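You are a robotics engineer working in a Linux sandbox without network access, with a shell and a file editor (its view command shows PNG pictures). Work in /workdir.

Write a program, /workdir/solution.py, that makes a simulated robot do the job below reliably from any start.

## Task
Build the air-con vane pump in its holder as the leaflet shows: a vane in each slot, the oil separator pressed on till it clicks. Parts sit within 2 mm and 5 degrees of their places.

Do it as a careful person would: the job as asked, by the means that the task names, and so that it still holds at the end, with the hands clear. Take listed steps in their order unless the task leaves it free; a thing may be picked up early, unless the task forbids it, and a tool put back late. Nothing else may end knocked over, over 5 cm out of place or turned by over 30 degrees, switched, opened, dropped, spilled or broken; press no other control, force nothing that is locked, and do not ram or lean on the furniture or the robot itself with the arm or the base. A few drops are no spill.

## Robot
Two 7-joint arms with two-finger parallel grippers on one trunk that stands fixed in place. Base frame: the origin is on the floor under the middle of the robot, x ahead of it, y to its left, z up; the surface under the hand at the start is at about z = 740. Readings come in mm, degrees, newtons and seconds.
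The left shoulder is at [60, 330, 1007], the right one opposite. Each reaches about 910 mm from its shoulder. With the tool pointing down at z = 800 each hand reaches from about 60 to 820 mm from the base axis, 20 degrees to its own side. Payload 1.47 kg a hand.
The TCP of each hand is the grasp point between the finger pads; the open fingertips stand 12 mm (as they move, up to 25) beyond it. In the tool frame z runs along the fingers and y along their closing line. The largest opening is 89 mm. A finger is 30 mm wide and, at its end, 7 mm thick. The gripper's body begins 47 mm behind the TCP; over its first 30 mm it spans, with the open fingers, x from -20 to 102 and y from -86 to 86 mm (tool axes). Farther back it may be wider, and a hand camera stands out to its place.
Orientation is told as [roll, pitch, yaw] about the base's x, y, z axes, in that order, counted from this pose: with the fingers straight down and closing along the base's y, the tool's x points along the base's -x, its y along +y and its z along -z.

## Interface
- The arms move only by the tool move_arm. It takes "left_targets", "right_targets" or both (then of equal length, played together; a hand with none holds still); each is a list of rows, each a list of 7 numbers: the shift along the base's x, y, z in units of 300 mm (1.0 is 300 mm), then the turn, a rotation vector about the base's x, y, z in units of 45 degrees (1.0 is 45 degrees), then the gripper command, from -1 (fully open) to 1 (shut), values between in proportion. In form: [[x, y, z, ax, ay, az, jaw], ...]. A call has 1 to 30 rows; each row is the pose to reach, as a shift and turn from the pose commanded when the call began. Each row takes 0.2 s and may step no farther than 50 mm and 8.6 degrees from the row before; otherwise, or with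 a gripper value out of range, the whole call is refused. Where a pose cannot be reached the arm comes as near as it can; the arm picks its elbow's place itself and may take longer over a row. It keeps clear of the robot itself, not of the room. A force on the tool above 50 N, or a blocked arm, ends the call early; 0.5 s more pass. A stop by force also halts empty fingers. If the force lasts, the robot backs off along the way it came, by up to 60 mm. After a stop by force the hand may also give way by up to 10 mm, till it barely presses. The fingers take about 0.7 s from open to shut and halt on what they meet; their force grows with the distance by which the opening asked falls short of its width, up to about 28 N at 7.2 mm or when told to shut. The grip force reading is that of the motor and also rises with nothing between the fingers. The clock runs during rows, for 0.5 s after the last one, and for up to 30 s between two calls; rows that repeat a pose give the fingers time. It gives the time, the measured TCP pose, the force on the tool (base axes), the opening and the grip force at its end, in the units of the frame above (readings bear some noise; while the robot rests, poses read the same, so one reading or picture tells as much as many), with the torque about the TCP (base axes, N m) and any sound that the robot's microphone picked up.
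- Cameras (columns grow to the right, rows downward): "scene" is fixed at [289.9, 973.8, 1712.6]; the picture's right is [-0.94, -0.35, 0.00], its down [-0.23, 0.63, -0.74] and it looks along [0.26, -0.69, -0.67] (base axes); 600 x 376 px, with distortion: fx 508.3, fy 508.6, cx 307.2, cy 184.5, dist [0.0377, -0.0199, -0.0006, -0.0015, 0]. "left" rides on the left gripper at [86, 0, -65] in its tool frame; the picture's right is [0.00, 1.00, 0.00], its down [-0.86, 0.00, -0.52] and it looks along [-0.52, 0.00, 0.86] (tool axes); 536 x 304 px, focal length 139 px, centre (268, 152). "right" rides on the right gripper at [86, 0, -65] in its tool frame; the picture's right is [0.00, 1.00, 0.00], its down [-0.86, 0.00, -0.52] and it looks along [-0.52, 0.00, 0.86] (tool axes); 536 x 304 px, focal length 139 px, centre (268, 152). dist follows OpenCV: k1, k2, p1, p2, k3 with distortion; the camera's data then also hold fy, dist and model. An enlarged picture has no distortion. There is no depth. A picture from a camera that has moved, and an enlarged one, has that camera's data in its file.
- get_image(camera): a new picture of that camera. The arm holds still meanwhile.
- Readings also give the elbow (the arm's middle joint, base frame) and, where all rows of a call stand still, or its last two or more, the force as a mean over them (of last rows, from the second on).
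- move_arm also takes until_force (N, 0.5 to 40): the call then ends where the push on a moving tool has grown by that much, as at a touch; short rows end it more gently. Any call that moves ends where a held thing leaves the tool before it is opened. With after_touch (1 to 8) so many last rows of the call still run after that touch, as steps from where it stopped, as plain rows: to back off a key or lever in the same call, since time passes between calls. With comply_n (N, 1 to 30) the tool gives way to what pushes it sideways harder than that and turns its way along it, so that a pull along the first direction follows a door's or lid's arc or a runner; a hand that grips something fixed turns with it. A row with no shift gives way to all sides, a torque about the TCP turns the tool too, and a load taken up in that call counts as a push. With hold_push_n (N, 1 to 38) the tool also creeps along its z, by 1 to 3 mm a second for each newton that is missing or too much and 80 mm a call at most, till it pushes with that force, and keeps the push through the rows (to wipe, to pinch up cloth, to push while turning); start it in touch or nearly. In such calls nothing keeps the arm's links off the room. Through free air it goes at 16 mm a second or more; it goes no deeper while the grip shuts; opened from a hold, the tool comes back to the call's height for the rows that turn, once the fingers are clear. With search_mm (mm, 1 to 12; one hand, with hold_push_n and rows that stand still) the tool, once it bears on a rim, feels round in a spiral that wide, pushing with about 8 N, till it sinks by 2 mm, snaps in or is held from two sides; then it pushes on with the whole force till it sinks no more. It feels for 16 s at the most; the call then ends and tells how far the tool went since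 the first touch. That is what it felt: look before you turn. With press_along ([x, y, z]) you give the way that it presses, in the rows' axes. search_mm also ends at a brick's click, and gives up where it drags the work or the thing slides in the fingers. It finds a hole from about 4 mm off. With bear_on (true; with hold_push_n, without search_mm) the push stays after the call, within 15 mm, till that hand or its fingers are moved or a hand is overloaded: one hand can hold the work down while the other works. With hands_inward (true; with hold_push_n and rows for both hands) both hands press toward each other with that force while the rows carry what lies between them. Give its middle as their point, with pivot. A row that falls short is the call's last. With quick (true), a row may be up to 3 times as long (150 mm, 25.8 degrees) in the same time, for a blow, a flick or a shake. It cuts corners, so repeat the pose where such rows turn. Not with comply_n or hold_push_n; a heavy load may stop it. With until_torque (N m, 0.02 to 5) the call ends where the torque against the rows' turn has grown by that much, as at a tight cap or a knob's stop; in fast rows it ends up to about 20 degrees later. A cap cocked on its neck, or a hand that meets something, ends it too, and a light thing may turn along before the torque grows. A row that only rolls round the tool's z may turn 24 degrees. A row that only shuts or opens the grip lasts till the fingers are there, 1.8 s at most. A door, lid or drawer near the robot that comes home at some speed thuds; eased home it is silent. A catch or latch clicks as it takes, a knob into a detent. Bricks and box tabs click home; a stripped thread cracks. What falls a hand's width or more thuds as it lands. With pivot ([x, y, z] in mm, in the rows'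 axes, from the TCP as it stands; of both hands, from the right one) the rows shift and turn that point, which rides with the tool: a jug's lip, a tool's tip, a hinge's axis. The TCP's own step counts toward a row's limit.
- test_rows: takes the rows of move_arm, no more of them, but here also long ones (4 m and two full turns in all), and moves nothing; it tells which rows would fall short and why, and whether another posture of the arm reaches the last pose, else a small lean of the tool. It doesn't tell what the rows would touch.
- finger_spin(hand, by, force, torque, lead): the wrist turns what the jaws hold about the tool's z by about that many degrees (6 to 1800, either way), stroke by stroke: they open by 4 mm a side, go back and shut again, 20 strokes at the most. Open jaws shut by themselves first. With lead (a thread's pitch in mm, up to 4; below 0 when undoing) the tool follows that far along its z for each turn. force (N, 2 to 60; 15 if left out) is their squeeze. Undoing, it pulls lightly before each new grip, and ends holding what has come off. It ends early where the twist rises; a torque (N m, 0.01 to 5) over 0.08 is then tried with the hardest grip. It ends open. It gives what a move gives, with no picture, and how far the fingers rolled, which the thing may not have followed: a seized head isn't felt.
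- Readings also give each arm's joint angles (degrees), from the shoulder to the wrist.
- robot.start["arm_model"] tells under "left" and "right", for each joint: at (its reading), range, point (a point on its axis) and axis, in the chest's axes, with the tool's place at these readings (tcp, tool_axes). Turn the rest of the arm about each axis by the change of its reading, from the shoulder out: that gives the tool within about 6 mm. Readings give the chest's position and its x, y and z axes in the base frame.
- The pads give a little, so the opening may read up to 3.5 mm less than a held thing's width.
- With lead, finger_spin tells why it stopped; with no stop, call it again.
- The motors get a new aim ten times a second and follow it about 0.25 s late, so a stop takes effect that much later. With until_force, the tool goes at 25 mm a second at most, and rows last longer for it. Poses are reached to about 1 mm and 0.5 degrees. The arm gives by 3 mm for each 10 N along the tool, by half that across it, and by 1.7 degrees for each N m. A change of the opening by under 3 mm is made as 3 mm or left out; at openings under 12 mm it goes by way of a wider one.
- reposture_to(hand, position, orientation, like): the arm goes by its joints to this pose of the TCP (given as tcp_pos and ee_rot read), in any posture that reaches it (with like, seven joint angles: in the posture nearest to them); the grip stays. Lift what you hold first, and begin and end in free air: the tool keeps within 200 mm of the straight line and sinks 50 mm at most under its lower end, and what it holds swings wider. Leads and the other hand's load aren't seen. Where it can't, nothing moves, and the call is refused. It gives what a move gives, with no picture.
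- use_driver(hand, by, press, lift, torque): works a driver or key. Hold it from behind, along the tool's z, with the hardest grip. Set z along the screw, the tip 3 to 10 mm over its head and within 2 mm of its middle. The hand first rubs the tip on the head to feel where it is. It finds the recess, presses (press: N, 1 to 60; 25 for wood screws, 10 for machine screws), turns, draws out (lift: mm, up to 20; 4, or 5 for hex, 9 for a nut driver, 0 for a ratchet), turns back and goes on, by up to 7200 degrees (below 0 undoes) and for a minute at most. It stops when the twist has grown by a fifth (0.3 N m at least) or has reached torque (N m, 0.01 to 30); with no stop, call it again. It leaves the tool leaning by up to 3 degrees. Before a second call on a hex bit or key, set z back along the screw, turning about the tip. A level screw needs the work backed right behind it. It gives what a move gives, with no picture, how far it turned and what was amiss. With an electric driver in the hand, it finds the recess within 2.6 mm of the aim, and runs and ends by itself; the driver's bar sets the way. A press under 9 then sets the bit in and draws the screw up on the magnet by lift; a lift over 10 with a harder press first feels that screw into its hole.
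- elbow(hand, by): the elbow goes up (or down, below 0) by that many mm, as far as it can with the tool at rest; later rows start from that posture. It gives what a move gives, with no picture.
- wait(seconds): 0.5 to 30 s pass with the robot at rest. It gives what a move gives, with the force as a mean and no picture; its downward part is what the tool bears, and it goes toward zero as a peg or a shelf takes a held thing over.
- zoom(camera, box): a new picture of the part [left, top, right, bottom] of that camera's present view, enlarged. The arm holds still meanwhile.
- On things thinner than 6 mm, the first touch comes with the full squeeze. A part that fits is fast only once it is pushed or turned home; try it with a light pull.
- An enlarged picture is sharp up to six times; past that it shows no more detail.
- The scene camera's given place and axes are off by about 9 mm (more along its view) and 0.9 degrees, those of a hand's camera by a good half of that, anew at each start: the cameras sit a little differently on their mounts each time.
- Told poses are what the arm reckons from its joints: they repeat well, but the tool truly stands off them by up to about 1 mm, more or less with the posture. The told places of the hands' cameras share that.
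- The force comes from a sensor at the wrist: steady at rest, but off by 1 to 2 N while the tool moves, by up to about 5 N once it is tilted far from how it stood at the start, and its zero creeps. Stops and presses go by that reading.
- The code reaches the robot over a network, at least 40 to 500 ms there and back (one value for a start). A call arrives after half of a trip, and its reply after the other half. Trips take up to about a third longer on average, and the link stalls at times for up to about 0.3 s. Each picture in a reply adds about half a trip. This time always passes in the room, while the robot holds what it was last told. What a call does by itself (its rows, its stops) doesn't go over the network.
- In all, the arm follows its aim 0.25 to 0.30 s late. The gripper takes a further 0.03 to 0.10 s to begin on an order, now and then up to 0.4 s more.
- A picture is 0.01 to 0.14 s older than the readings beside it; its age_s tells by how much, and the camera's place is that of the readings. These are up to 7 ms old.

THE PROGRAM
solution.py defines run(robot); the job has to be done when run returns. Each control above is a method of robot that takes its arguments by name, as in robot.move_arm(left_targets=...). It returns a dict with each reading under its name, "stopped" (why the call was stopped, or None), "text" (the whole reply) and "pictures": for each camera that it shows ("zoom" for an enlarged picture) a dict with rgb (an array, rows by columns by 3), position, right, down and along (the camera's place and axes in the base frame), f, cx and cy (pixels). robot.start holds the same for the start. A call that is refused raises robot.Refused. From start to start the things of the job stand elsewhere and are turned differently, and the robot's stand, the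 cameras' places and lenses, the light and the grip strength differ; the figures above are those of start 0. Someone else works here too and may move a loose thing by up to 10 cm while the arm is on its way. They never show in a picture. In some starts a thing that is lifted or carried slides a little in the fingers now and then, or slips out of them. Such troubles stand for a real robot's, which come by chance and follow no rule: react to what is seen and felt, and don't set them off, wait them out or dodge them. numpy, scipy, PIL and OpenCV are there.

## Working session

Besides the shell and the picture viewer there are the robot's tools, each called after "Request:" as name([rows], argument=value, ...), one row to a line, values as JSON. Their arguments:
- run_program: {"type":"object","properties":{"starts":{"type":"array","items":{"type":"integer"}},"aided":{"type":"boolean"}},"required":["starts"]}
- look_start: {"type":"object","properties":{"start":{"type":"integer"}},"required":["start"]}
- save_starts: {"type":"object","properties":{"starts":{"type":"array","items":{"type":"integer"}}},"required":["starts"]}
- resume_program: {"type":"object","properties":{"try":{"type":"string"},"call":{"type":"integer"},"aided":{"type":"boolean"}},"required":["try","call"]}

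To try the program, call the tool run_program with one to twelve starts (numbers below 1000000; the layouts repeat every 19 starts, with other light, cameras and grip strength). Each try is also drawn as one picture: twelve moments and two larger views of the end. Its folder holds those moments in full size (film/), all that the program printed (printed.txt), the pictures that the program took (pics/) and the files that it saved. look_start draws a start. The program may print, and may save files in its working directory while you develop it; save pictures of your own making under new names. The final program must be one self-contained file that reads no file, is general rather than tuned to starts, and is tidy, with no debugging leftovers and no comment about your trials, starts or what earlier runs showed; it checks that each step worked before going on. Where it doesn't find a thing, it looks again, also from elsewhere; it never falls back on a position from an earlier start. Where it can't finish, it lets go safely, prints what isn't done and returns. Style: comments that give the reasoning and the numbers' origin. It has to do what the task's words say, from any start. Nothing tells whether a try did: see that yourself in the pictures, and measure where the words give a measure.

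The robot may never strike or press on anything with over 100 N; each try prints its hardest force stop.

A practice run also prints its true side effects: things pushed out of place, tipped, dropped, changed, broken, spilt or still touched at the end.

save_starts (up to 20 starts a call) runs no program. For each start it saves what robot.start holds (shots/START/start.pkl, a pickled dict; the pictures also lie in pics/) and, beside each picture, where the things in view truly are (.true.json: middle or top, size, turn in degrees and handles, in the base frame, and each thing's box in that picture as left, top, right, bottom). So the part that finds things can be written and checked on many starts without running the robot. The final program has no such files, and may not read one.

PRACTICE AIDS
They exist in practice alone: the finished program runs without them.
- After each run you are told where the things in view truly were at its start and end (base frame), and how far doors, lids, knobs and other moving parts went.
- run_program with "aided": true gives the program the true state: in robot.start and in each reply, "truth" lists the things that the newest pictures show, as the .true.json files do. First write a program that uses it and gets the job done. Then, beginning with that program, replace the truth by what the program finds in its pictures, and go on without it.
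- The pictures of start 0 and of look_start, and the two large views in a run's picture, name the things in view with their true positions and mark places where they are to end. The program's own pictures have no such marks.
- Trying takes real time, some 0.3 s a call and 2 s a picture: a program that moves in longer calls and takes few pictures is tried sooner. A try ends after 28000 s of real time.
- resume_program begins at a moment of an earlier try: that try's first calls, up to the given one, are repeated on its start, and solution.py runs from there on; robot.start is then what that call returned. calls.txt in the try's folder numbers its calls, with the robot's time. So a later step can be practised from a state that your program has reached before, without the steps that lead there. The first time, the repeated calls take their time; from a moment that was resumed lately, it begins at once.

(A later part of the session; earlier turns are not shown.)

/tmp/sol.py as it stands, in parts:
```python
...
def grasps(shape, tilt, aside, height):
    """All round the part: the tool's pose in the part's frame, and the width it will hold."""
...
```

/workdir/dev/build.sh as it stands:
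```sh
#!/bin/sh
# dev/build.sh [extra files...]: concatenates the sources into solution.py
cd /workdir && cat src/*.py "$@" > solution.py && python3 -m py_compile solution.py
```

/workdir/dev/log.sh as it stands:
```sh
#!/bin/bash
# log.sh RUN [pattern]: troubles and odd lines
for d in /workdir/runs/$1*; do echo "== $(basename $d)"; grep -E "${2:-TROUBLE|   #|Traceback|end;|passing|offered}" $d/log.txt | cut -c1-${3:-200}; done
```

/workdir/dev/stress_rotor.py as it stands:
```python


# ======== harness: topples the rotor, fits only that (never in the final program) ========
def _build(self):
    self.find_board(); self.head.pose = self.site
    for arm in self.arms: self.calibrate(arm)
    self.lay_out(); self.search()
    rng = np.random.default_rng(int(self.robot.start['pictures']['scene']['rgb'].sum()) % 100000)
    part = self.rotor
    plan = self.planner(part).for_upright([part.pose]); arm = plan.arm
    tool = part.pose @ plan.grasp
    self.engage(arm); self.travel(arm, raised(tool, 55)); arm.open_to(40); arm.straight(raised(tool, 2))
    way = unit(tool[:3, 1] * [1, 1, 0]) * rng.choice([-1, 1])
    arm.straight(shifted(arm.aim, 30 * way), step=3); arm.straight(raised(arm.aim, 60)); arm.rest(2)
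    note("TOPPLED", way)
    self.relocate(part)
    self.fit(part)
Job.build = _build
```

```bash
cd /workdir; for d in runs/026_*; do echo "== $d"; sed -n '/TOPPLED/,$p' $d/log.txt | grep -E "TROUBLE|measure|plan|gripped|passing|   #|drag|Trace" | cut -c1-140; done
```

```text
== runs/026_start1
[227s c109 v36] measure rotor [841.21 225.78 777.1 ] [ 81.64 -39.75  22.82] 0.79
[227s c109 v36] plan rotor left [ 4.07 12.16 57.  ] 90.00 0 50
[233s c112 v37] measure rotor [841.63 225.17 777.12] [ 47.34 -88.    76.42] 0.77
[242s c117 v37] gripped rotor 49.60 50 [-0.3  1.   1. ]
[243s c118 v37] passing [  0.26  -0.07 109.05] 24.00 49.47 45.67
[278s c134 v39] gripped rotor 14.00 14 [-0.9  0.4  0.7]
== runs/026_start11
[220s c96 v32] measure rotor [831.47 449.49 765.02] [ 21.3  -94.69  65.48] 0.82
[220s c96 v32] plan rotor left [12.7  -1.73 57.  ] 90.00 0 50
[227s c99 v33] measure rotor [830.95 449.35 765.11] [ 20.89 -94.84  65.72] 0.85
[238s c104 v33] gripped rotor 49.60 50 [-0.8  0.   0.7]
[239s c105 v33] passing [  0.13   0.48 106.33] 8.00 46.00 44.54
[272s c121 v35] gripped rotor 14.00 14 [-1.6  0.5 -2. ]
== runs/026_start12
[233s c102 v32] measure rotor [739.09 185.36 777.02] [ 88.63 -72.31 110.55] 0.82
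[233s c102 v32] plan rotor left [10.98 -4.96 52.61] 110.00 0 50
[240s c105 v33] measure rotor [738.71 185.98 777.07] [ 88.71 -71.52 109.82] 0.80
[251s c110 v33] gripped rotor 50.00 50 [-1.1  0.6  1.8]
[253s c111 v33] passing [  0.     0.   104.16] 0.00 55.05 55.05
[280s c127 v35] gripped rotor 14.00 14 [ 1.3 -0.1 -0.9]
== runs/026_start14
[242s c96 v32] measure rotor [731.57  76.69 777.02] [  36.53  112.59 -116.63] 0.83
[242s c96 v32] plan rotor left [ -3.49 -12.34  57.  ] 90.00 0 50
[250s c99 v33] measure rotor [731.32  76.51 777.03] [  35.94  113.06 -117.02] 0.79
[261s c104 v33] gripped rotor 49.60 50 [0.  0.8 0. ]
[263s c105 v33] passing [  0.     0.   104.16] 0.00 44.99 44.99
[292s c121 v35] gripped rotor 14.00 14 [ 0.9 -0.7  0.2]
== runs/026_start15
[188s c87 v31] measure rotor [ 791.32 -164.27  777.01] [ 82.59 -47.29  56.67] 0.87
[188s c87 v31] plan rotor right [10.42  7.48 57.  ] 90.00 0 50
[194s c90 v32] measure rotor [ 791.15 -164.54  777.05] [ 82.83 -46.54  55.83] 0.88
[203s c95 v32] gripped rotor 49.60 50 [0.2 0.5 2.3]
[204s c96 v32] passing [  1.5   -2.6  104.16] 0.00 45.08 45.08
[235s c113 v34] gripped rotor 13.70 14 [-0.2  0.1 -0.4]
== runs/026_start2
[255s c103 v31] measure rotor [750.46 189.39 777.19] [-90.62 -22.01 -45.44] 0.83
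[255s c103 v31] plan rotor left [  6.57 -11.01  57.  ] 90.00 0 50
[263s c106 v32] measure rotor [749.95 189.47 777.2 ] [-83.64  33.65  10.12] 0.82
[269s c109 v32] TROUBLE the fingers met something on their way to the rotor
[278s c115 v33] measure rotor [750.37 189.15 777.17] [-84.01  32.61   8.84] 0.80
[278s c115 v33] plan rotor left [ -9.37 -11.63  19.37] 100.00 0 14
[287s c118 v34] measure rotor [750.03 189.38 777.16] [-83.45  34.13  10.32] 0.81
[297s c123 v34] gripped rotor 13.70 14 [0.1 0.1 0.3]
[299s c124 v34] passing [  6.36  -6.36 104.16] 0.00 49.98 49.98
[333s c141 v36] gripped rotor 14.00 14 [ 0.  -1.1 -0.1]
== runs/026_start3
[208s c105 v33] measure rotor [841.28 149.01 771.92] [-76.74 -56.67 -57.82] 0.87
[208s c105 v33] plan rotor left [ 13.95 -11.    22.  ] 90.00 0 14
[214s c108 v34] measure rotor [841.21 148.79 772.09] [-76.98 -56.14 -57.2 ] 0.78
[222s c113 v34] gripped rotor 13.60 14 [-3.5  0.4  0.3]
[224s c114 v34] passing [  1.42   1.42 106.33] 8.00 45.90 44.54
[256s c131 v36] gripped rotor 14.00 14 [ 0.5 -0.4 -0.5]
== runs/026_start9
[212s c97 v33] measure rotor [826.55 345.5  776.88] [-90.16  -0.07 -10.23] 0.80
[212s c97 v33] plan rotor left [ -3.41 -12.36  57.  ] 90.00 0 50
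[220s c100 v34] measure rotor [826.3  345.67 777.05] [-90.14   0.35  -9.66] 0.85
[230s c105 v34] gripped rotor 49.70 50 [-0.7  0.5  0.6]
[232s c106 v34] passing [  4.19  -1.12 109.57] 32.00 52.90 45.21
[282s c124 v36] gripped rotor 13.60 14 [1.8 0.5 1.4]
[300s c133 v37] TROUBLE the rotor can't be put in as it is held
[319s c143 v38] measure rotor [448.42 -61.14 740.05] [  0.    -0.   166.39] 0.86
[319s c143 v38] plan rotor right [  4.33   0.   109.57] 32.00 0 14
[328s c147 v39] measure rotor [447.94 -60.82 740.07] [ -0.     0.   166.33] 0.88
[340s c155 v39] gripped rotor 14.00 14 [-0.2  0.4  0. ]
```

```bash
cd /workdir; rm -rf src_v5; cp -r src src_v5
dev/build.sh dev/dbg.py dev/stress.py
```

```text
(no output)
```

Request:
run_program(starts=[97,98,119,120,121,122,123,124])

```text
start 97: the program ran to its end; ended at 1317 s after 660 calls; force stops 0; side effects: none; picture: runs/027_start97/film.png
truly, at the start (base frame, mm): dowel pin middle [527.0, 205.0, 779.0], turned -90.0 degrees; dowel pin middle [582.0, 205.0, 779.0], turned -90.0 degrees; oval-bore cylinder middle [469.0, 128.0, 768.0], turned 27.0 degrees; slotted rotor middle [747.0, 177.0, 799.0], turned -129.0 degrees; sliding vane middle [547.0, -10.0, 770.0], turned -90.0 degrees; sliding vane middle [547.0, -48.0, 770.0], turned -90.0 degrees; sliding vane middle [547.0, -86.0, 770.0], turned -90.0 degrees; sliding vane middle [547.0, -124.0, 770.0], turned -90.0 degrees; sliding vane middle [547.0, -162.0, 770.0], turned -90.0 degrees; compressor rear plate middle [474.0, -192.0, 763.0], turned 173.0 degrees; oil separator middle [666.0, -200.0, 765.0], turned 28.0 degrees; compressor front head middle [597.0, 90.0, 776.0], turned -90.0 degrees; red work board middle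 [627.0, 90.0, 766.0], turned -90.0 degrees
truly, at the end (base frame, mm): dowel pin middle [559.0, 90.0, 816.0], turned -90.0 degrees; dowel pin middle [635.0, 90.0, 816.0], turned -58.0 degrees; oval-bore cylinder middle [597.0, 90.0, 816.0], turned 90.0 degrees; slotted rotor middle [597.0, 90.0, 805.0], turned -162.0 degrees; sliding vane middle [614.0, 85.0, 816.0], turned -18.0 degrees; sliding vane middle [607.0, 105.0, 816.0], turned -126.0 degrees; sliding vane middle [550.0, 16.0, 754.0], turned -89.0 degrees; sliding vane middle [547.0, -124.0, 770.0], turned -90.0 degrees; sliding vane middle [547.0, -162.0, 770.0], turned -90.0 degrees; compressor rear plate middle [474.0, -192.0, 763.0], turned 173.0 degrees; oil separator middle [666.0, -200.0, 765.0], turned 28.0 degrees; yellow patch lead middle [555.0, 840.0, 742.0]
Stopped: the vane 3 couldn't be fitted.
Not fitted: vane 3, vane 4, vane 5, rear plate, oil separator.

start 98: the program ran to its end; ended at 1655 s after 918 calls; force stops 0; side effects: none; picture: runs/027_start98/film.png
truly, at the start (base frame, mm): dowel pin middle [577.0, 155.0, 779.0], turned -90.0 degrees; dowel pin middle [632.0, 155.0, 779.0], turned -90.0 degrees; oval-bore cylinder middle [647.0, 245.0, 770.0], turned 168.0 degrees; slotted rotor middle [782.0, 142.0, 799.0], turned -144.0 degrees; sliding vane middle [597.0, -60.0, 770.0], turned -90.0 degrees; sliding vane middle [597.0, -98.0, 770.0], turned -90.0 degrees; sliding vane middle [597.0, -136.0, 770.0], turned -90.0 degrees; sliding vane middle [597.0, -174.0, 770.0], turned -90.0 degrees; sliding vane middle [597.0, -212.0, 770.0], turned -90.0 degrees; compressor rear plate middle [524.0, -123.0, 764.0], turned -167.0 degrees; oil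 separator middle [617.0, -275.0, 758.0], turned -49.0 degrees; compressor front head middle [647.0, 40.0, 776.0], turned -90.0 degrees; red work board middle [677.0, 40.0, 766.0], turned -90.0 degrees
truly, at the end (base frame, mm): dowel pin middle [609.0, 40.0, 816.0], turned -104.0 degrees; dowel pin middle [685.0, 41.0, 816.0], turned -89.0 degrees; oval-bore cylinder middle [646.0, 41.0, 816.0], turned 91.0 degrees; slotted rotor middle [647.0, 41.0, 805.0], turned -162.0 degrees; sliding vane middle [663.0, 35.0, 816.0], turned -18.0 degrees; sliding vane middle [657.0, 55.0, 816.0], turned -126.0 degrees; sliding vane middle [636.0, 54.0, 816.0], turned -54.0 degrees; sliding vane middle [630.0, 35.0, 816.0], turned -162.0 degrees; sliding vane middle [646.0, 24.0, 816.0], turned -90.0 degrees; compressor rear plate middle [647.0, 41.0, 847.0], turned -89.0 degrees; oil separator middle [647.0, 41.0, 864.0], turned -34.0 degrees; yellow patch lead middle [605.0, 790.0, 742.0]
The pump is built.

start 119: the program ran to its end; ended at 1624 s after 916 calls; force stops 0; side effects: none; picture: runs/027_start119/film.png
truly, at the start (base frame, mm): dowel pin middle [577.0, 105.0, 779.0], turned -90.0 degrees; dowel pin middle [632.0, 105.0, 779.0], turned -90.0 degrees; oval-bore cylinder middle [776.0, 234.0, 770.0], turned 91.0 degrees; slotted rotor middle [510.0, 83.0, 787.0], turned 116.0 degrees; sliding vane middle [597.0, -110.0, 770.0], turned -90.0 degrees; sliding vane middle [597.0, -148.0, 770.0], turned -90.0 degrees; sliding vane middle [597.0, -186.0, 770.0], turned -90.0 degrees; sliding vane middle [597.0, -224.0, 770.0], turned -90.0 degrees; sliding vane middle [597.0, -262.0, 770.0], turned -90.0 degrees; compressor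 rear plate middle [546.0, -341.0, 753.0], turned -73.0 degrees; oil separator middle [552.0, -210.0, 770.0], turned 132.0 degrees; compressor front head middle [647.0, -10.0, 776.0], turned -90.0 degrees
truly, at the end (base frame, mm): dowel pin middle [609.0, -11.0, 816.0], turned 54.0 degrees; dowel pin middle [685.0, -9.0, 816.0], turned -90.0 degrees; oval-bore cylinder middle [647.0, -10.0, 816.0], turned 91.0 degrees; slotted rotor middle [647.0, -10.0, 805.0], turned 128.0 degrees; sliding vane middle [657.0, 5.0, 816.0], turned -123.0 degrees; sliding vane middle [664.0, -14.0, 816.0], turned -16.0 degrees; compressor rear plate middle [647.0, -10.0, 847.0], turned -88.0 degrees; oil separator middle [647.0, -10.0, 864.0], turned 118.0 degrees; yellow patch lead middle [605.0, 740.0, 742.0]; yellow banana plug middle [738.0, 714.0, 746.0], turned 90.0 degrees
The pump is built.

start 120: the program ran to its end; ended at 1441 s after 809 calls; force stops 0; side effects: none; picture: runs/027_start120/film.png
truly, at the start (base frame, mm): dowel pin middle [527.0, 205.0, 779.0], turned -90.0 degrees; dowel pin middle [582.0, 205.0, 779.0], turned -90.0 degrees; oval-bore cylinder middle [496.0, 299.0, 770.0], turned -49.0 degrees; slotted rotor middle [709.0, 284.0, 799.0], turned -107.0 degrees; sliding vane middle [547.0, -10.0, 770.0], turned -90.0 degrees; sliding vane middle [547.0, -48.0, 770.0], turned -90.0 degrees; sliding vane middle [547.0, -86.0, 770.0], turned -90.0 degrees; sliding vane middle [547.0, -124.0, 770.0], turned -90.0 degrees; sliding vane middle [547.0, -162.0, 770.0], turned -90.0 degrees; compressor rear plate middle [637.0, -110.0, 765.0], turned -36.0 degrees; oil separator middle [722.0, 169.0, 770.0], turned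 50.0 degrees; compressor front head middle [597.0, 90.0, 776.0], turned -90.0 degrees
truly, at the end (base frame, mm): dowel pin middle [635.0, 92.0, 816.0], turned -103.0 degrees; oval-bore cylinder middle [597.0, 90.0, 816.0], turned -88.0 degrees; slotted rotor middle [597.0, 90.0, 805.0], turned -159.0 degrees; compressor rear plate middle [597.0, 90.0, 847.0], turned -88.0 degrees; oil separator middle [597.0, 90.0, 864.0], turned 51.0 degrees; yellow patch lead middle [555.0, 840.0, 742.0]
The pump is built.

start 121: the program ran to its end; ended at 1334 s after 781 calls; force stops 0; side effects: none; picture: runs/027_start121/film.png
truly, at the start (base frame, mm): dowel pin middle [527.0, 55.0, 779.0], turned -90.0 degrees; dowel pin middle [582.0, 55.0, 779.0], turned -90.0 degrees; oval-bore cylinder middle [547.0, 187.0, 770.0], turned -144.0 degrees; slotted rotor middle [613.0, -179.0, 799.0], turned 48.0 degrees; sliding vane middle [547.0, -160.0, 770.0], turned -90.0 degrees; sliding vane middle [547.0, -198.0, 770.0], turned -90.0 degrees; sliding vane middle [547.0, -236.0, 770.0], turned -90.0 degrees; sliding vane middle [547.0, -274.0, 770.0], turned -90.0 degrees; sliding vane middle [547.0, -312.0, 770.0], turned -90.0 degrees; compressor rear plate middle [588.0, -397.0, 753.0], turned -133.0 degrees; oil separator middle [715.0, -216.0, 770.0], turned -88.0 degrees; compressor front head middle [597.0, -60.0, 776.0], turned -90.0 degrees; red work board middle [627.0, -60.0, 766.0], turned -90.0 degrees
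truly, at the end (base frame, mm): dowel pin middle [559.0, -60.0, 816.0], turned -85.0 degrees; dowel pin middle [635.0, -60.0, 816.0], turned -106.0 degrees; oval-bore cylinder middle [597.0, -60.0, 816.0], turned -90.0 degrees; slotted rotor middle [597.0, -60.0, 805.0], turned 54.0 degrees; sliding vane middle [581.0, -65.0, 816.0], turned 18.0 degrees; sliding vane middle [597.0, -77.0, 816.0], turned -90.0 degrees; sliding vane middle [614.0, -65.0, 816.0], turned -18.0 degrees; compressor rear plate middle [597.0, -60.0, 847.0], turned -90.0 degrees; oil separator middle [597.0, -60.0, 864.0], turned 171.0 degrees; yellow patch lead middle [555.0, 690.0, 742.0]; yellow banana plug middle [688.0, 664.0, 746.0], turned 90.0 degrees; yellow banana plug middle [688.0, 716.0, 746.0], turned 90.0 degrees
The pump is built.

start 122: the program ran to its end; ended at 1557 s after 884 calls; force stops 0; side effects: none; picture: runs/027_start122/film.png
truly, at the start (base frame, mm): dowel pin middle [577.0, 55.0, 779.0], turned -90.0 degrees; dowel pin middle [632.0, 55.0, 779.0], turned -90.0 degrees; oval-bore cylinder middle [636.0, 175.0, 770.0], turned 45.0 degrees; slotted rotor middle [538.0, -10.0, 799.0], turned -175.0 degrees; sliding vane middle [597.0, -160.0, 770.0], turned -90.0 degrees; sliding vane middle [597.0, -198.0, 770.0], turned -90.0 degrees; sliding vane middle [597.0, -236.0, 770.0], turned -90.0 degrees; sliding vane middle [597.0, -274.0, 770.0], turned -90.0 degrees; sliding vane middle [597.0, -312.0, 770.0], turned -90.0 degrees; compressor rear plate middle [722.0, -185.0, 765.0], turned -90.0 degrees; oil separator middle [699.0, -311.0, 770.0], turned -61.0 degrees; compressor front head middle [647.0, -60.0, 776.0],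 turned -90.0 degrees; red work board middle [677.0, -60.0, 766.0], turned -90.0 degrees
truly, at the end (base frame, mm): dowel pin middle [685.0, -60.0, 816.0], turned -120.0 degrees; oval-bore cylinder middle [648.0, -60.0, 816.0], turned 90.0 degrees; slotted rotor middle [647.0, -60.0, 805.0], turned -162.0 degrees; compressor rear plate middle [648.0, -60.0, 847.0], turned -90.0 degrees; oil separator middle [648.0, -60.0, 864.0], turned -27.0 degrees; yellow patch lead middle [605.0, 690.0, 742.0]; yellow banana plug middle [738.0, 664.0, 746.0], turned 90.0 degrees; yellow banana plug middle [738.0, 716.0, 746.0], turned 90.0 degrees
The pump is built.

start 123: the program ran to its end; ended at 1933 s after 968 calls; force stops 0; side effects: none; picture: runs/027_start123/film.png
truly, at the start (base frame, mm): dowel pin middle [627.0, 255.0, 779.0], turned -90.0 degrees; dowel pin middle [682.0, 255.0, 779.0], turned -90.0 degrees; oval-bore cylinder middle [690.0, 362.0, 770.0], turned 137.0 degrees; slotted rotor middle [825.0, 347.0, 799.0], turned 126.0 degrees; sliding vane middle [647.0, 40.0, 770.0], turned -90.0 degrees; sliding vane middle [647.0, 2.0, 770.0], turned -90.0 degrees; sliding vane middle [647.0, -36.0, 770.0], turned -90.0 degrees; sliding vane middle [647.0, -74.0, 770.0], turned -90.0 degrees; sliding vane middle [647.0, -112.0, 770.0], turned -90.0 degrees; compressor rear plate middle [727.0, -200.0, 753.0], turned -120.0 degrees; oil separator middle [538.0, 21.0, 758.0], turned -48.0 degrees
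truly, at the end (base frame, mm): dowel pin middle [659.0, 142.0, 816.0], turned -91.0 degrees; dowel pin middle [735.0, 139.0, 816.0], turned -103.0 degrees; oval-bore cylinder middle [696.0, 141.0, 816.0], turned 88.0 degrees; sliding vane middle [647.0, 40.0, 770.0], turned -90.0 degrees; sliding vane middle [647.0, 2.0, 770.0], turned -90.0 degrees; sliding vane middle [647.0, -36.0, 770.0], turned -90.0 degrees; sliding vane middle [647.0, -74.0, 770.0], turned -90.0 degrees; sliding vane middle [647.0, -112.0, 770.0], turned -90.0 degrees; compressor rear plate middle [727.0, -200.0, 753.0], turned -120.0 degrees; oil separator middle [538.0, 21.0, 758.0], turned -48.0 degrees
Stopped: the rotor couldn't be fitted.
Not fitted: rotor, vane 1, vane 2, vane 3, vane 4, vane 5, rear plate, oil separator.

start 124: the program ran to its end; ended at 1467 s after 849 calls; force stops 0; side effects: none; picture: runs/027_start124/film.png
truly, at the start (base frame, mm): dowel pin middle [577.0, 155.0, 779.0], turned -90.0 degrees; dowel pin middle [632.0, 155.0, 779.0], turned -90.0 degrees; oval-bore cylinder middle [563.0, 290.0, 770.0], turned 121.0 degrees; slotted rotor middle [667.0, -112.0, 799.0], turned -18.0 degrees; sliding vane middle [597.0, -60.0, 770.0], turned -90.0 degrees; sliding vane middle [597.0, -98.0, 770.0], turned -90.0 degrees; sliding vane middle [597.0, -136.0, 770.0], turned -90.0 degrees; sliding vane middle [597.0, -174.0, 770.0], turned -90.0 degrees; sliding vane middle [597.0, -212.0, 770.0], turned -90.0 degrees; compressor rear plate middle [773.0, -129.0, 765.0], turned 76.0 degrees; oil separator middle [742.0, -228.0, 770.0], turned -132.0 degrees; compressor front head middle [647.0, 40.0, 776.0], turned -90.0 degrees
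truly, at the end (base frame, mm): dowel pin middle [609.0, 38.0, 816.0], turned -87.0 degrees; dowel pin middle [685.0, 41.0, 816.0], turned -74.0 degrees; oval-bore cylinder middle [647.0, 39.0, 816.0], turned -88.0 degrees; compressor rear plate middle [647.0, 40.0, 847.0], turned 92.0 degrees; oil separator middle [647.0, 40.0, 864.0], turned -115.0 degrees; yellow patch lead middle [606.0, 790.0, 742.0]
The pump is built.
```

```bash
cd /workdir; dev/log.sh 027 "DROP|TROUBLE|Traceback" 110 | awk '!seen[$4$5$6$7$8$9$10]++ || /==|DROP/' ; echo; sed -n '/DROP vane 3/,$p' runs/027_start97/log.txt | cut -c1-160 | head -32; echo;  sed -n '/DROP rotor/,$p' runs/027_start123/log.txt | grep -v " ends " | cut -c1-160 | head -24
```

```text
== 027_start119
[297s c170 v36] DROP dowel pin 2 0.35 [-56.37  56.81  61.74]
[301s c173 v36] TROUBLE the dowel pin 2 has slipped out of the fingers
[338s c187 v40] TROUBLE the dowel pin 2 isn't where it was
[680s c362 v65] TROUBLE the rotor has slipped out of the fingers
[839s c454 v77] DROP vane 2 0.82 [-14.81   3.96  66.98]
[841s c456 v77] TROUBLE the vane 2 has slipped out of the fingers
[1205s c644 v102] DROP vane 5 0.00 [ -46.83 -243.02   67.89]
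[1207s c646 v102] TROUBLE the vane 5 has slipped out of the fingers
[1316s c711 v116] TROUBLE the vane 5 can't be put in as it is held
[1446s c803 v125] DROP rear plate 0.61 [ -34.35 -110.4    67.86]
[1450s c806 v125] TROUBLE the rear plate has slipped out of the fingers
[1537s c862 v135] TROUBLE the oil separator has slipped out of the fingers
== 027_start120
[308s c170 v36] DROP dowel pin 2 0.74 [-42.72   9.91  62.58]
[676s c385 v71] DROP vane 1 0.86 [13.2  -7.73 67.43]
[681s c388 v71] TROUBLE the vane 1 has slipped out of the fingers
[960s c543 v89] DROP vane 4 0.03 [ -48.27 -209.16   67.71]
[965s c546 v89] TROUBLE the vane 4 has slipped out of the fingers
[1018s c566 v93] TROUBLE no hand can take the vane 4 as it lies
[1265s c704 v109] DROP rear plate 0.05 [  38.67 -189.03   67.55]
== 027_start121
[289s c171 v36] DROP dowel pin 2 0.44 [-54.75  56.83  62.06]
[692s c413 v66] DROP vane 3 0.38 [-34.19 -99.4   67.24]
[696s c416 v66] TROUBLE the vane 3 has slipped out of the fingers
[874s c531 v80] DROP vane 5 0.05 [ -48.18 -243.23   66.9 ]
[970s c570 v87] TROUBLE the vane 5 has moved
[995s c584 v89] TROUBLE the fingers didn't shut on the vane 5
== 027_start122
[280s c169 v37] DROP dowel pin 2 0.67 [-46.48  29.49  61.3 ]
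[721s c453 v71] DROP vane 4 0.39 [ -24.56 -116.09   67.54]
[816s c514 v79] DROP vane 5 0.69 [  1.16 -59.71  67.22]
[944s c553 v86] TROUBLE the vane 5 isn't where it was
[1166s c660 v106] TROUBLE the vane 5 can't change hands as it is held
[1467s c831 v131] DROP oil separator 0.54 [  21.98 -108.4    75.48]
== 027_start123
[178s c103 v31] DROP dowel pin 1 0.74 [33.18 10.12 61.37]
[182s c106 v31] TROUBLE the dowel pin 1 has slipped out of the fingers
[459s c307 v55] DROP rotor 0.17 [101.8  176.37  61.6 ]
[555s c365 v69] TROUBLE the rotor isn't to be seen
== 027_start124
[175s c100 v30] DROP dowel pin 1 0.62 [23.82 29.11 60.29]
[440s c277 v48] DROP cylinder 0.64 [-24.71  71.37  62.29]
[442s c279 v48] TROUBLE the cylinder has slipped out of the fingers
[719s c447 v68] DROP vane 2 0.82 [-13.82   3.48  67.4 ]
[890s c527 v78] DROP vane 3 0.83 [-18.48 -13.01  67.66]
[965s c554 v82] TROUBLE the vane 3 can't change hands as it is held
[1000s c572 v84] TROUBLE the vane 3 has moved
== 027_start97
[189s c97 v29] DROP dowel pin 1 0.11 [-11.65 106.32  61.84]
[230s c124 v36] TROUBLE the dowel pin 1 isn't where it was
[523s c316 v57] DROP cylinder 0.09 [-113.9    35.54   71.66]
[837s c520 v80] DROP vane 3 0.45 [-30.67 -80.38  68.67]
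[905s c539 v84] TROUBLE the vane 3 isn't where it was
== 027_start98
[200s c100 v31] DROP dowel pin 1 0.03 [-10.57 106.18  62.72]
[676s c361 v75] DROP cylinder 0.46 [  8.49 102.91  62.31]
[1270s c711 v120] TROUBLE the vane 4 can't change hands as it is held
[1417s c788 v128] DROP vane 5 0.66 [-14.22 -84.99  68.88]

[837s c520 v80] DROP vane 3 0.45 [-30.67 -80.38  68.67]
[839s c521 v80]    # move_arm heard: thud
[841s c523 v80] TROUBLE the vane 3 has slipped out of the fingers
[850s c528 v81] measure vane 3 [546.82 -85.77 752.11] [-1.39  1.27 90.  ] 0.47
[860s c533 v82] patch [614.46  90.5  838.25] 16 (0.78 [598.17  70.38 852.49] 7.75 ['vane 3'])
[893s c536 v83] measure vane 3 [598.65  67.38 834.28] [-0.   0.  90.5] 0.61
[893s c536 v83] plan vane 3 left [-7.5   0.   48.75] 0.00 16 4
[905s c539 v84] measure vane 3 [596.1   70.42 834.29] [ 0.   -0.   89.56] 0.49
[905s c539 v84] TROUBLE the vane 3 isn't where it was
[915s c544 v85] measure vane 3 [546.58 -85.66 752.15] [ 0.34 -0.21 90.15] 0.20
[924s c548 v86] patch [614.46  90.5  838.25] 16 (0.86 [609.26 105.91 852.78] 6.81 ['vane 3'])
[958s c551 v87] measure vane 3 [607.7  107.6  834.94] [ 1.79  8.53 36.36] 0.69
[958s c551 v87] plan vane 3 left [10.5   0.   48.75] 0.00 16 4
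[968s c554 v88] measure vane 3 [605.71 103.21 835.34] [-1.79  8.04 44.02] 0.50
[968s c554 v88] TROUBLE the vane 3 has moved
[974s c558 v89] measure vane 3 [597.96 102.05 834.95] [-5.23  6.01 46.  ] 0.44
[974s c558 v89] TROUBLE the vane 3 isn't where it was
[986s c563 v90] measure vane 3 [546.91 -85.52 752.17] [ 0.28 -0.12 90.27] 0.18
[995s c567 v91] patch [614.46  90.5  838.25] 16 (0.86 [593.22  73.2  852.41] 8.56 ['vane 3'])
[1028s c570 v92] measure vane 3 [595.29  72.47 834.97] [ -6.5  -10.76  88.59] 0.80
[1028s c570 v92] plan vane 3 right [-7.5   0.   48.75] 0.00 16 4
[1045s c574 v93] measure vane 3 [597.42  68.83 830.17] [-5.28 -9.69 90.92] 0.51
[1045s c574 v93] TROUBLE the vane 3 has moved
[1057s c579 v94] measure vane 3 [593.9   72.83 834.91] [-3.61 -8.92 81.37] 0.53
[1057s c579 v94] plan vane 3 left [-7.5   0.   48.75] 0.00 16 4
[1070s c585 v95] measure vane 3 [596.5   67.49 834.44] [ -6.56 -11.36  86.71] 0.58
[1070s c585 v95] TROUBLE the vane 3 has moved
[1081s c590 v96] measure vane 3 [607.54  76.8  834.99] [-10.77 -13.42  90.71] 0.44
[1081s c590 v96] TROUBLE the vane 3 isn't where it was
[1087s c594 v97] measure vane 3 [546.76 -85.8  752.21] [ 0.33 -0.11 90.12] 0.15
[1096s c598 v98] patch [614.46  90.5  838.25] 16 (0.74 [592.16 117.62 852.05] 0.00 ['vane 3'])
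[1130s c601 v99] measure vane 3 [592.02 119.17 834.05] [ -0.   -0.  175.8] 0.53

[459s c307 v55] DROP rotor 0.17 [101.8  176.37  61.6 ]
[460s c308 v55]    # move_arm heard: thud
[462s c309 v55] TROUBLE the rotor has slipped out of the fingers
[526s c349 v65] patch [557.95 -37.8  780.  ] 1 False
[555s c365 v69] patch [714.92 139.54 838.58] 8 (0.37 [693.93 137.76 878.57] 26.98 ['rotor'])
[555s c365 v69] TROUBLE the rotor isn't to be seen
[684s c427 v79] patch [558.57 -34.58 780.  ] 1 False
[712s c443 v83] patch [714.92 139.54 838.58] 8 (0.41 [711.83 134.58 879.25] 27.20 ['rotor'])
[712s c443 v83] TROUBLE the rotor isn't to be seen
[814s c486 v93] patch [558.27 -28.18 780.  ] 1 False
[843s c502 v97] patch [714.92 139.54 838.58] 8 (0.39 [682.89 144.92 878.36] 28.18 ['rotor'])
[843s c502 v97] TROUBLE the rotor isn't to be seen
[941s c542 v107] patch [558.24 -32.81 780.  ] 1 False
[969s c558 v111] patch [714.92 139.54 838.58] 8 (0.39 [678.86 143.42 877.23] 27.89 ['rotor'])
[969s c558 v111] TROUBLE the rotor isn't to be seen
[1066s c598 v121] patch [558.32 -26.47 780.  ] 1 False
[1095s c614 v125] patch [714.92 139.54 838.58] 8 (0.39 [717.33 128.16 881.18] 11.38 ['rotor'])
[1095s c614 v125] TROUBLE the rotor isn't to be seen
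[1194s c654 v135] patch [558.4  -35.53 780.  ] 1 False
[1225s c670 v139] patch [714.92 139.54 838.58] 8 (0.36 [695.69 143.08 877.51] 27.56 ['rotor'])
[1225s c670 v139] TROUBLE the rotor isn't to be seen
[1307s c700 v147] patch [990.36 369.96 780.  ] 1 (0.11 [933.67 384.27 849.83] 90.00 ['rotor'])
[1327s c708 v147]    # move_arm the right forearm leant on something, up to 22 N stopped in row 4 (right hand): the arm was blocked; the commanded pose is now t
[1327s c708 v147] search the right arm didn't get there: stopped in row 4 (right hand): the arm was blocked; the commanded pose is now the measured one
```

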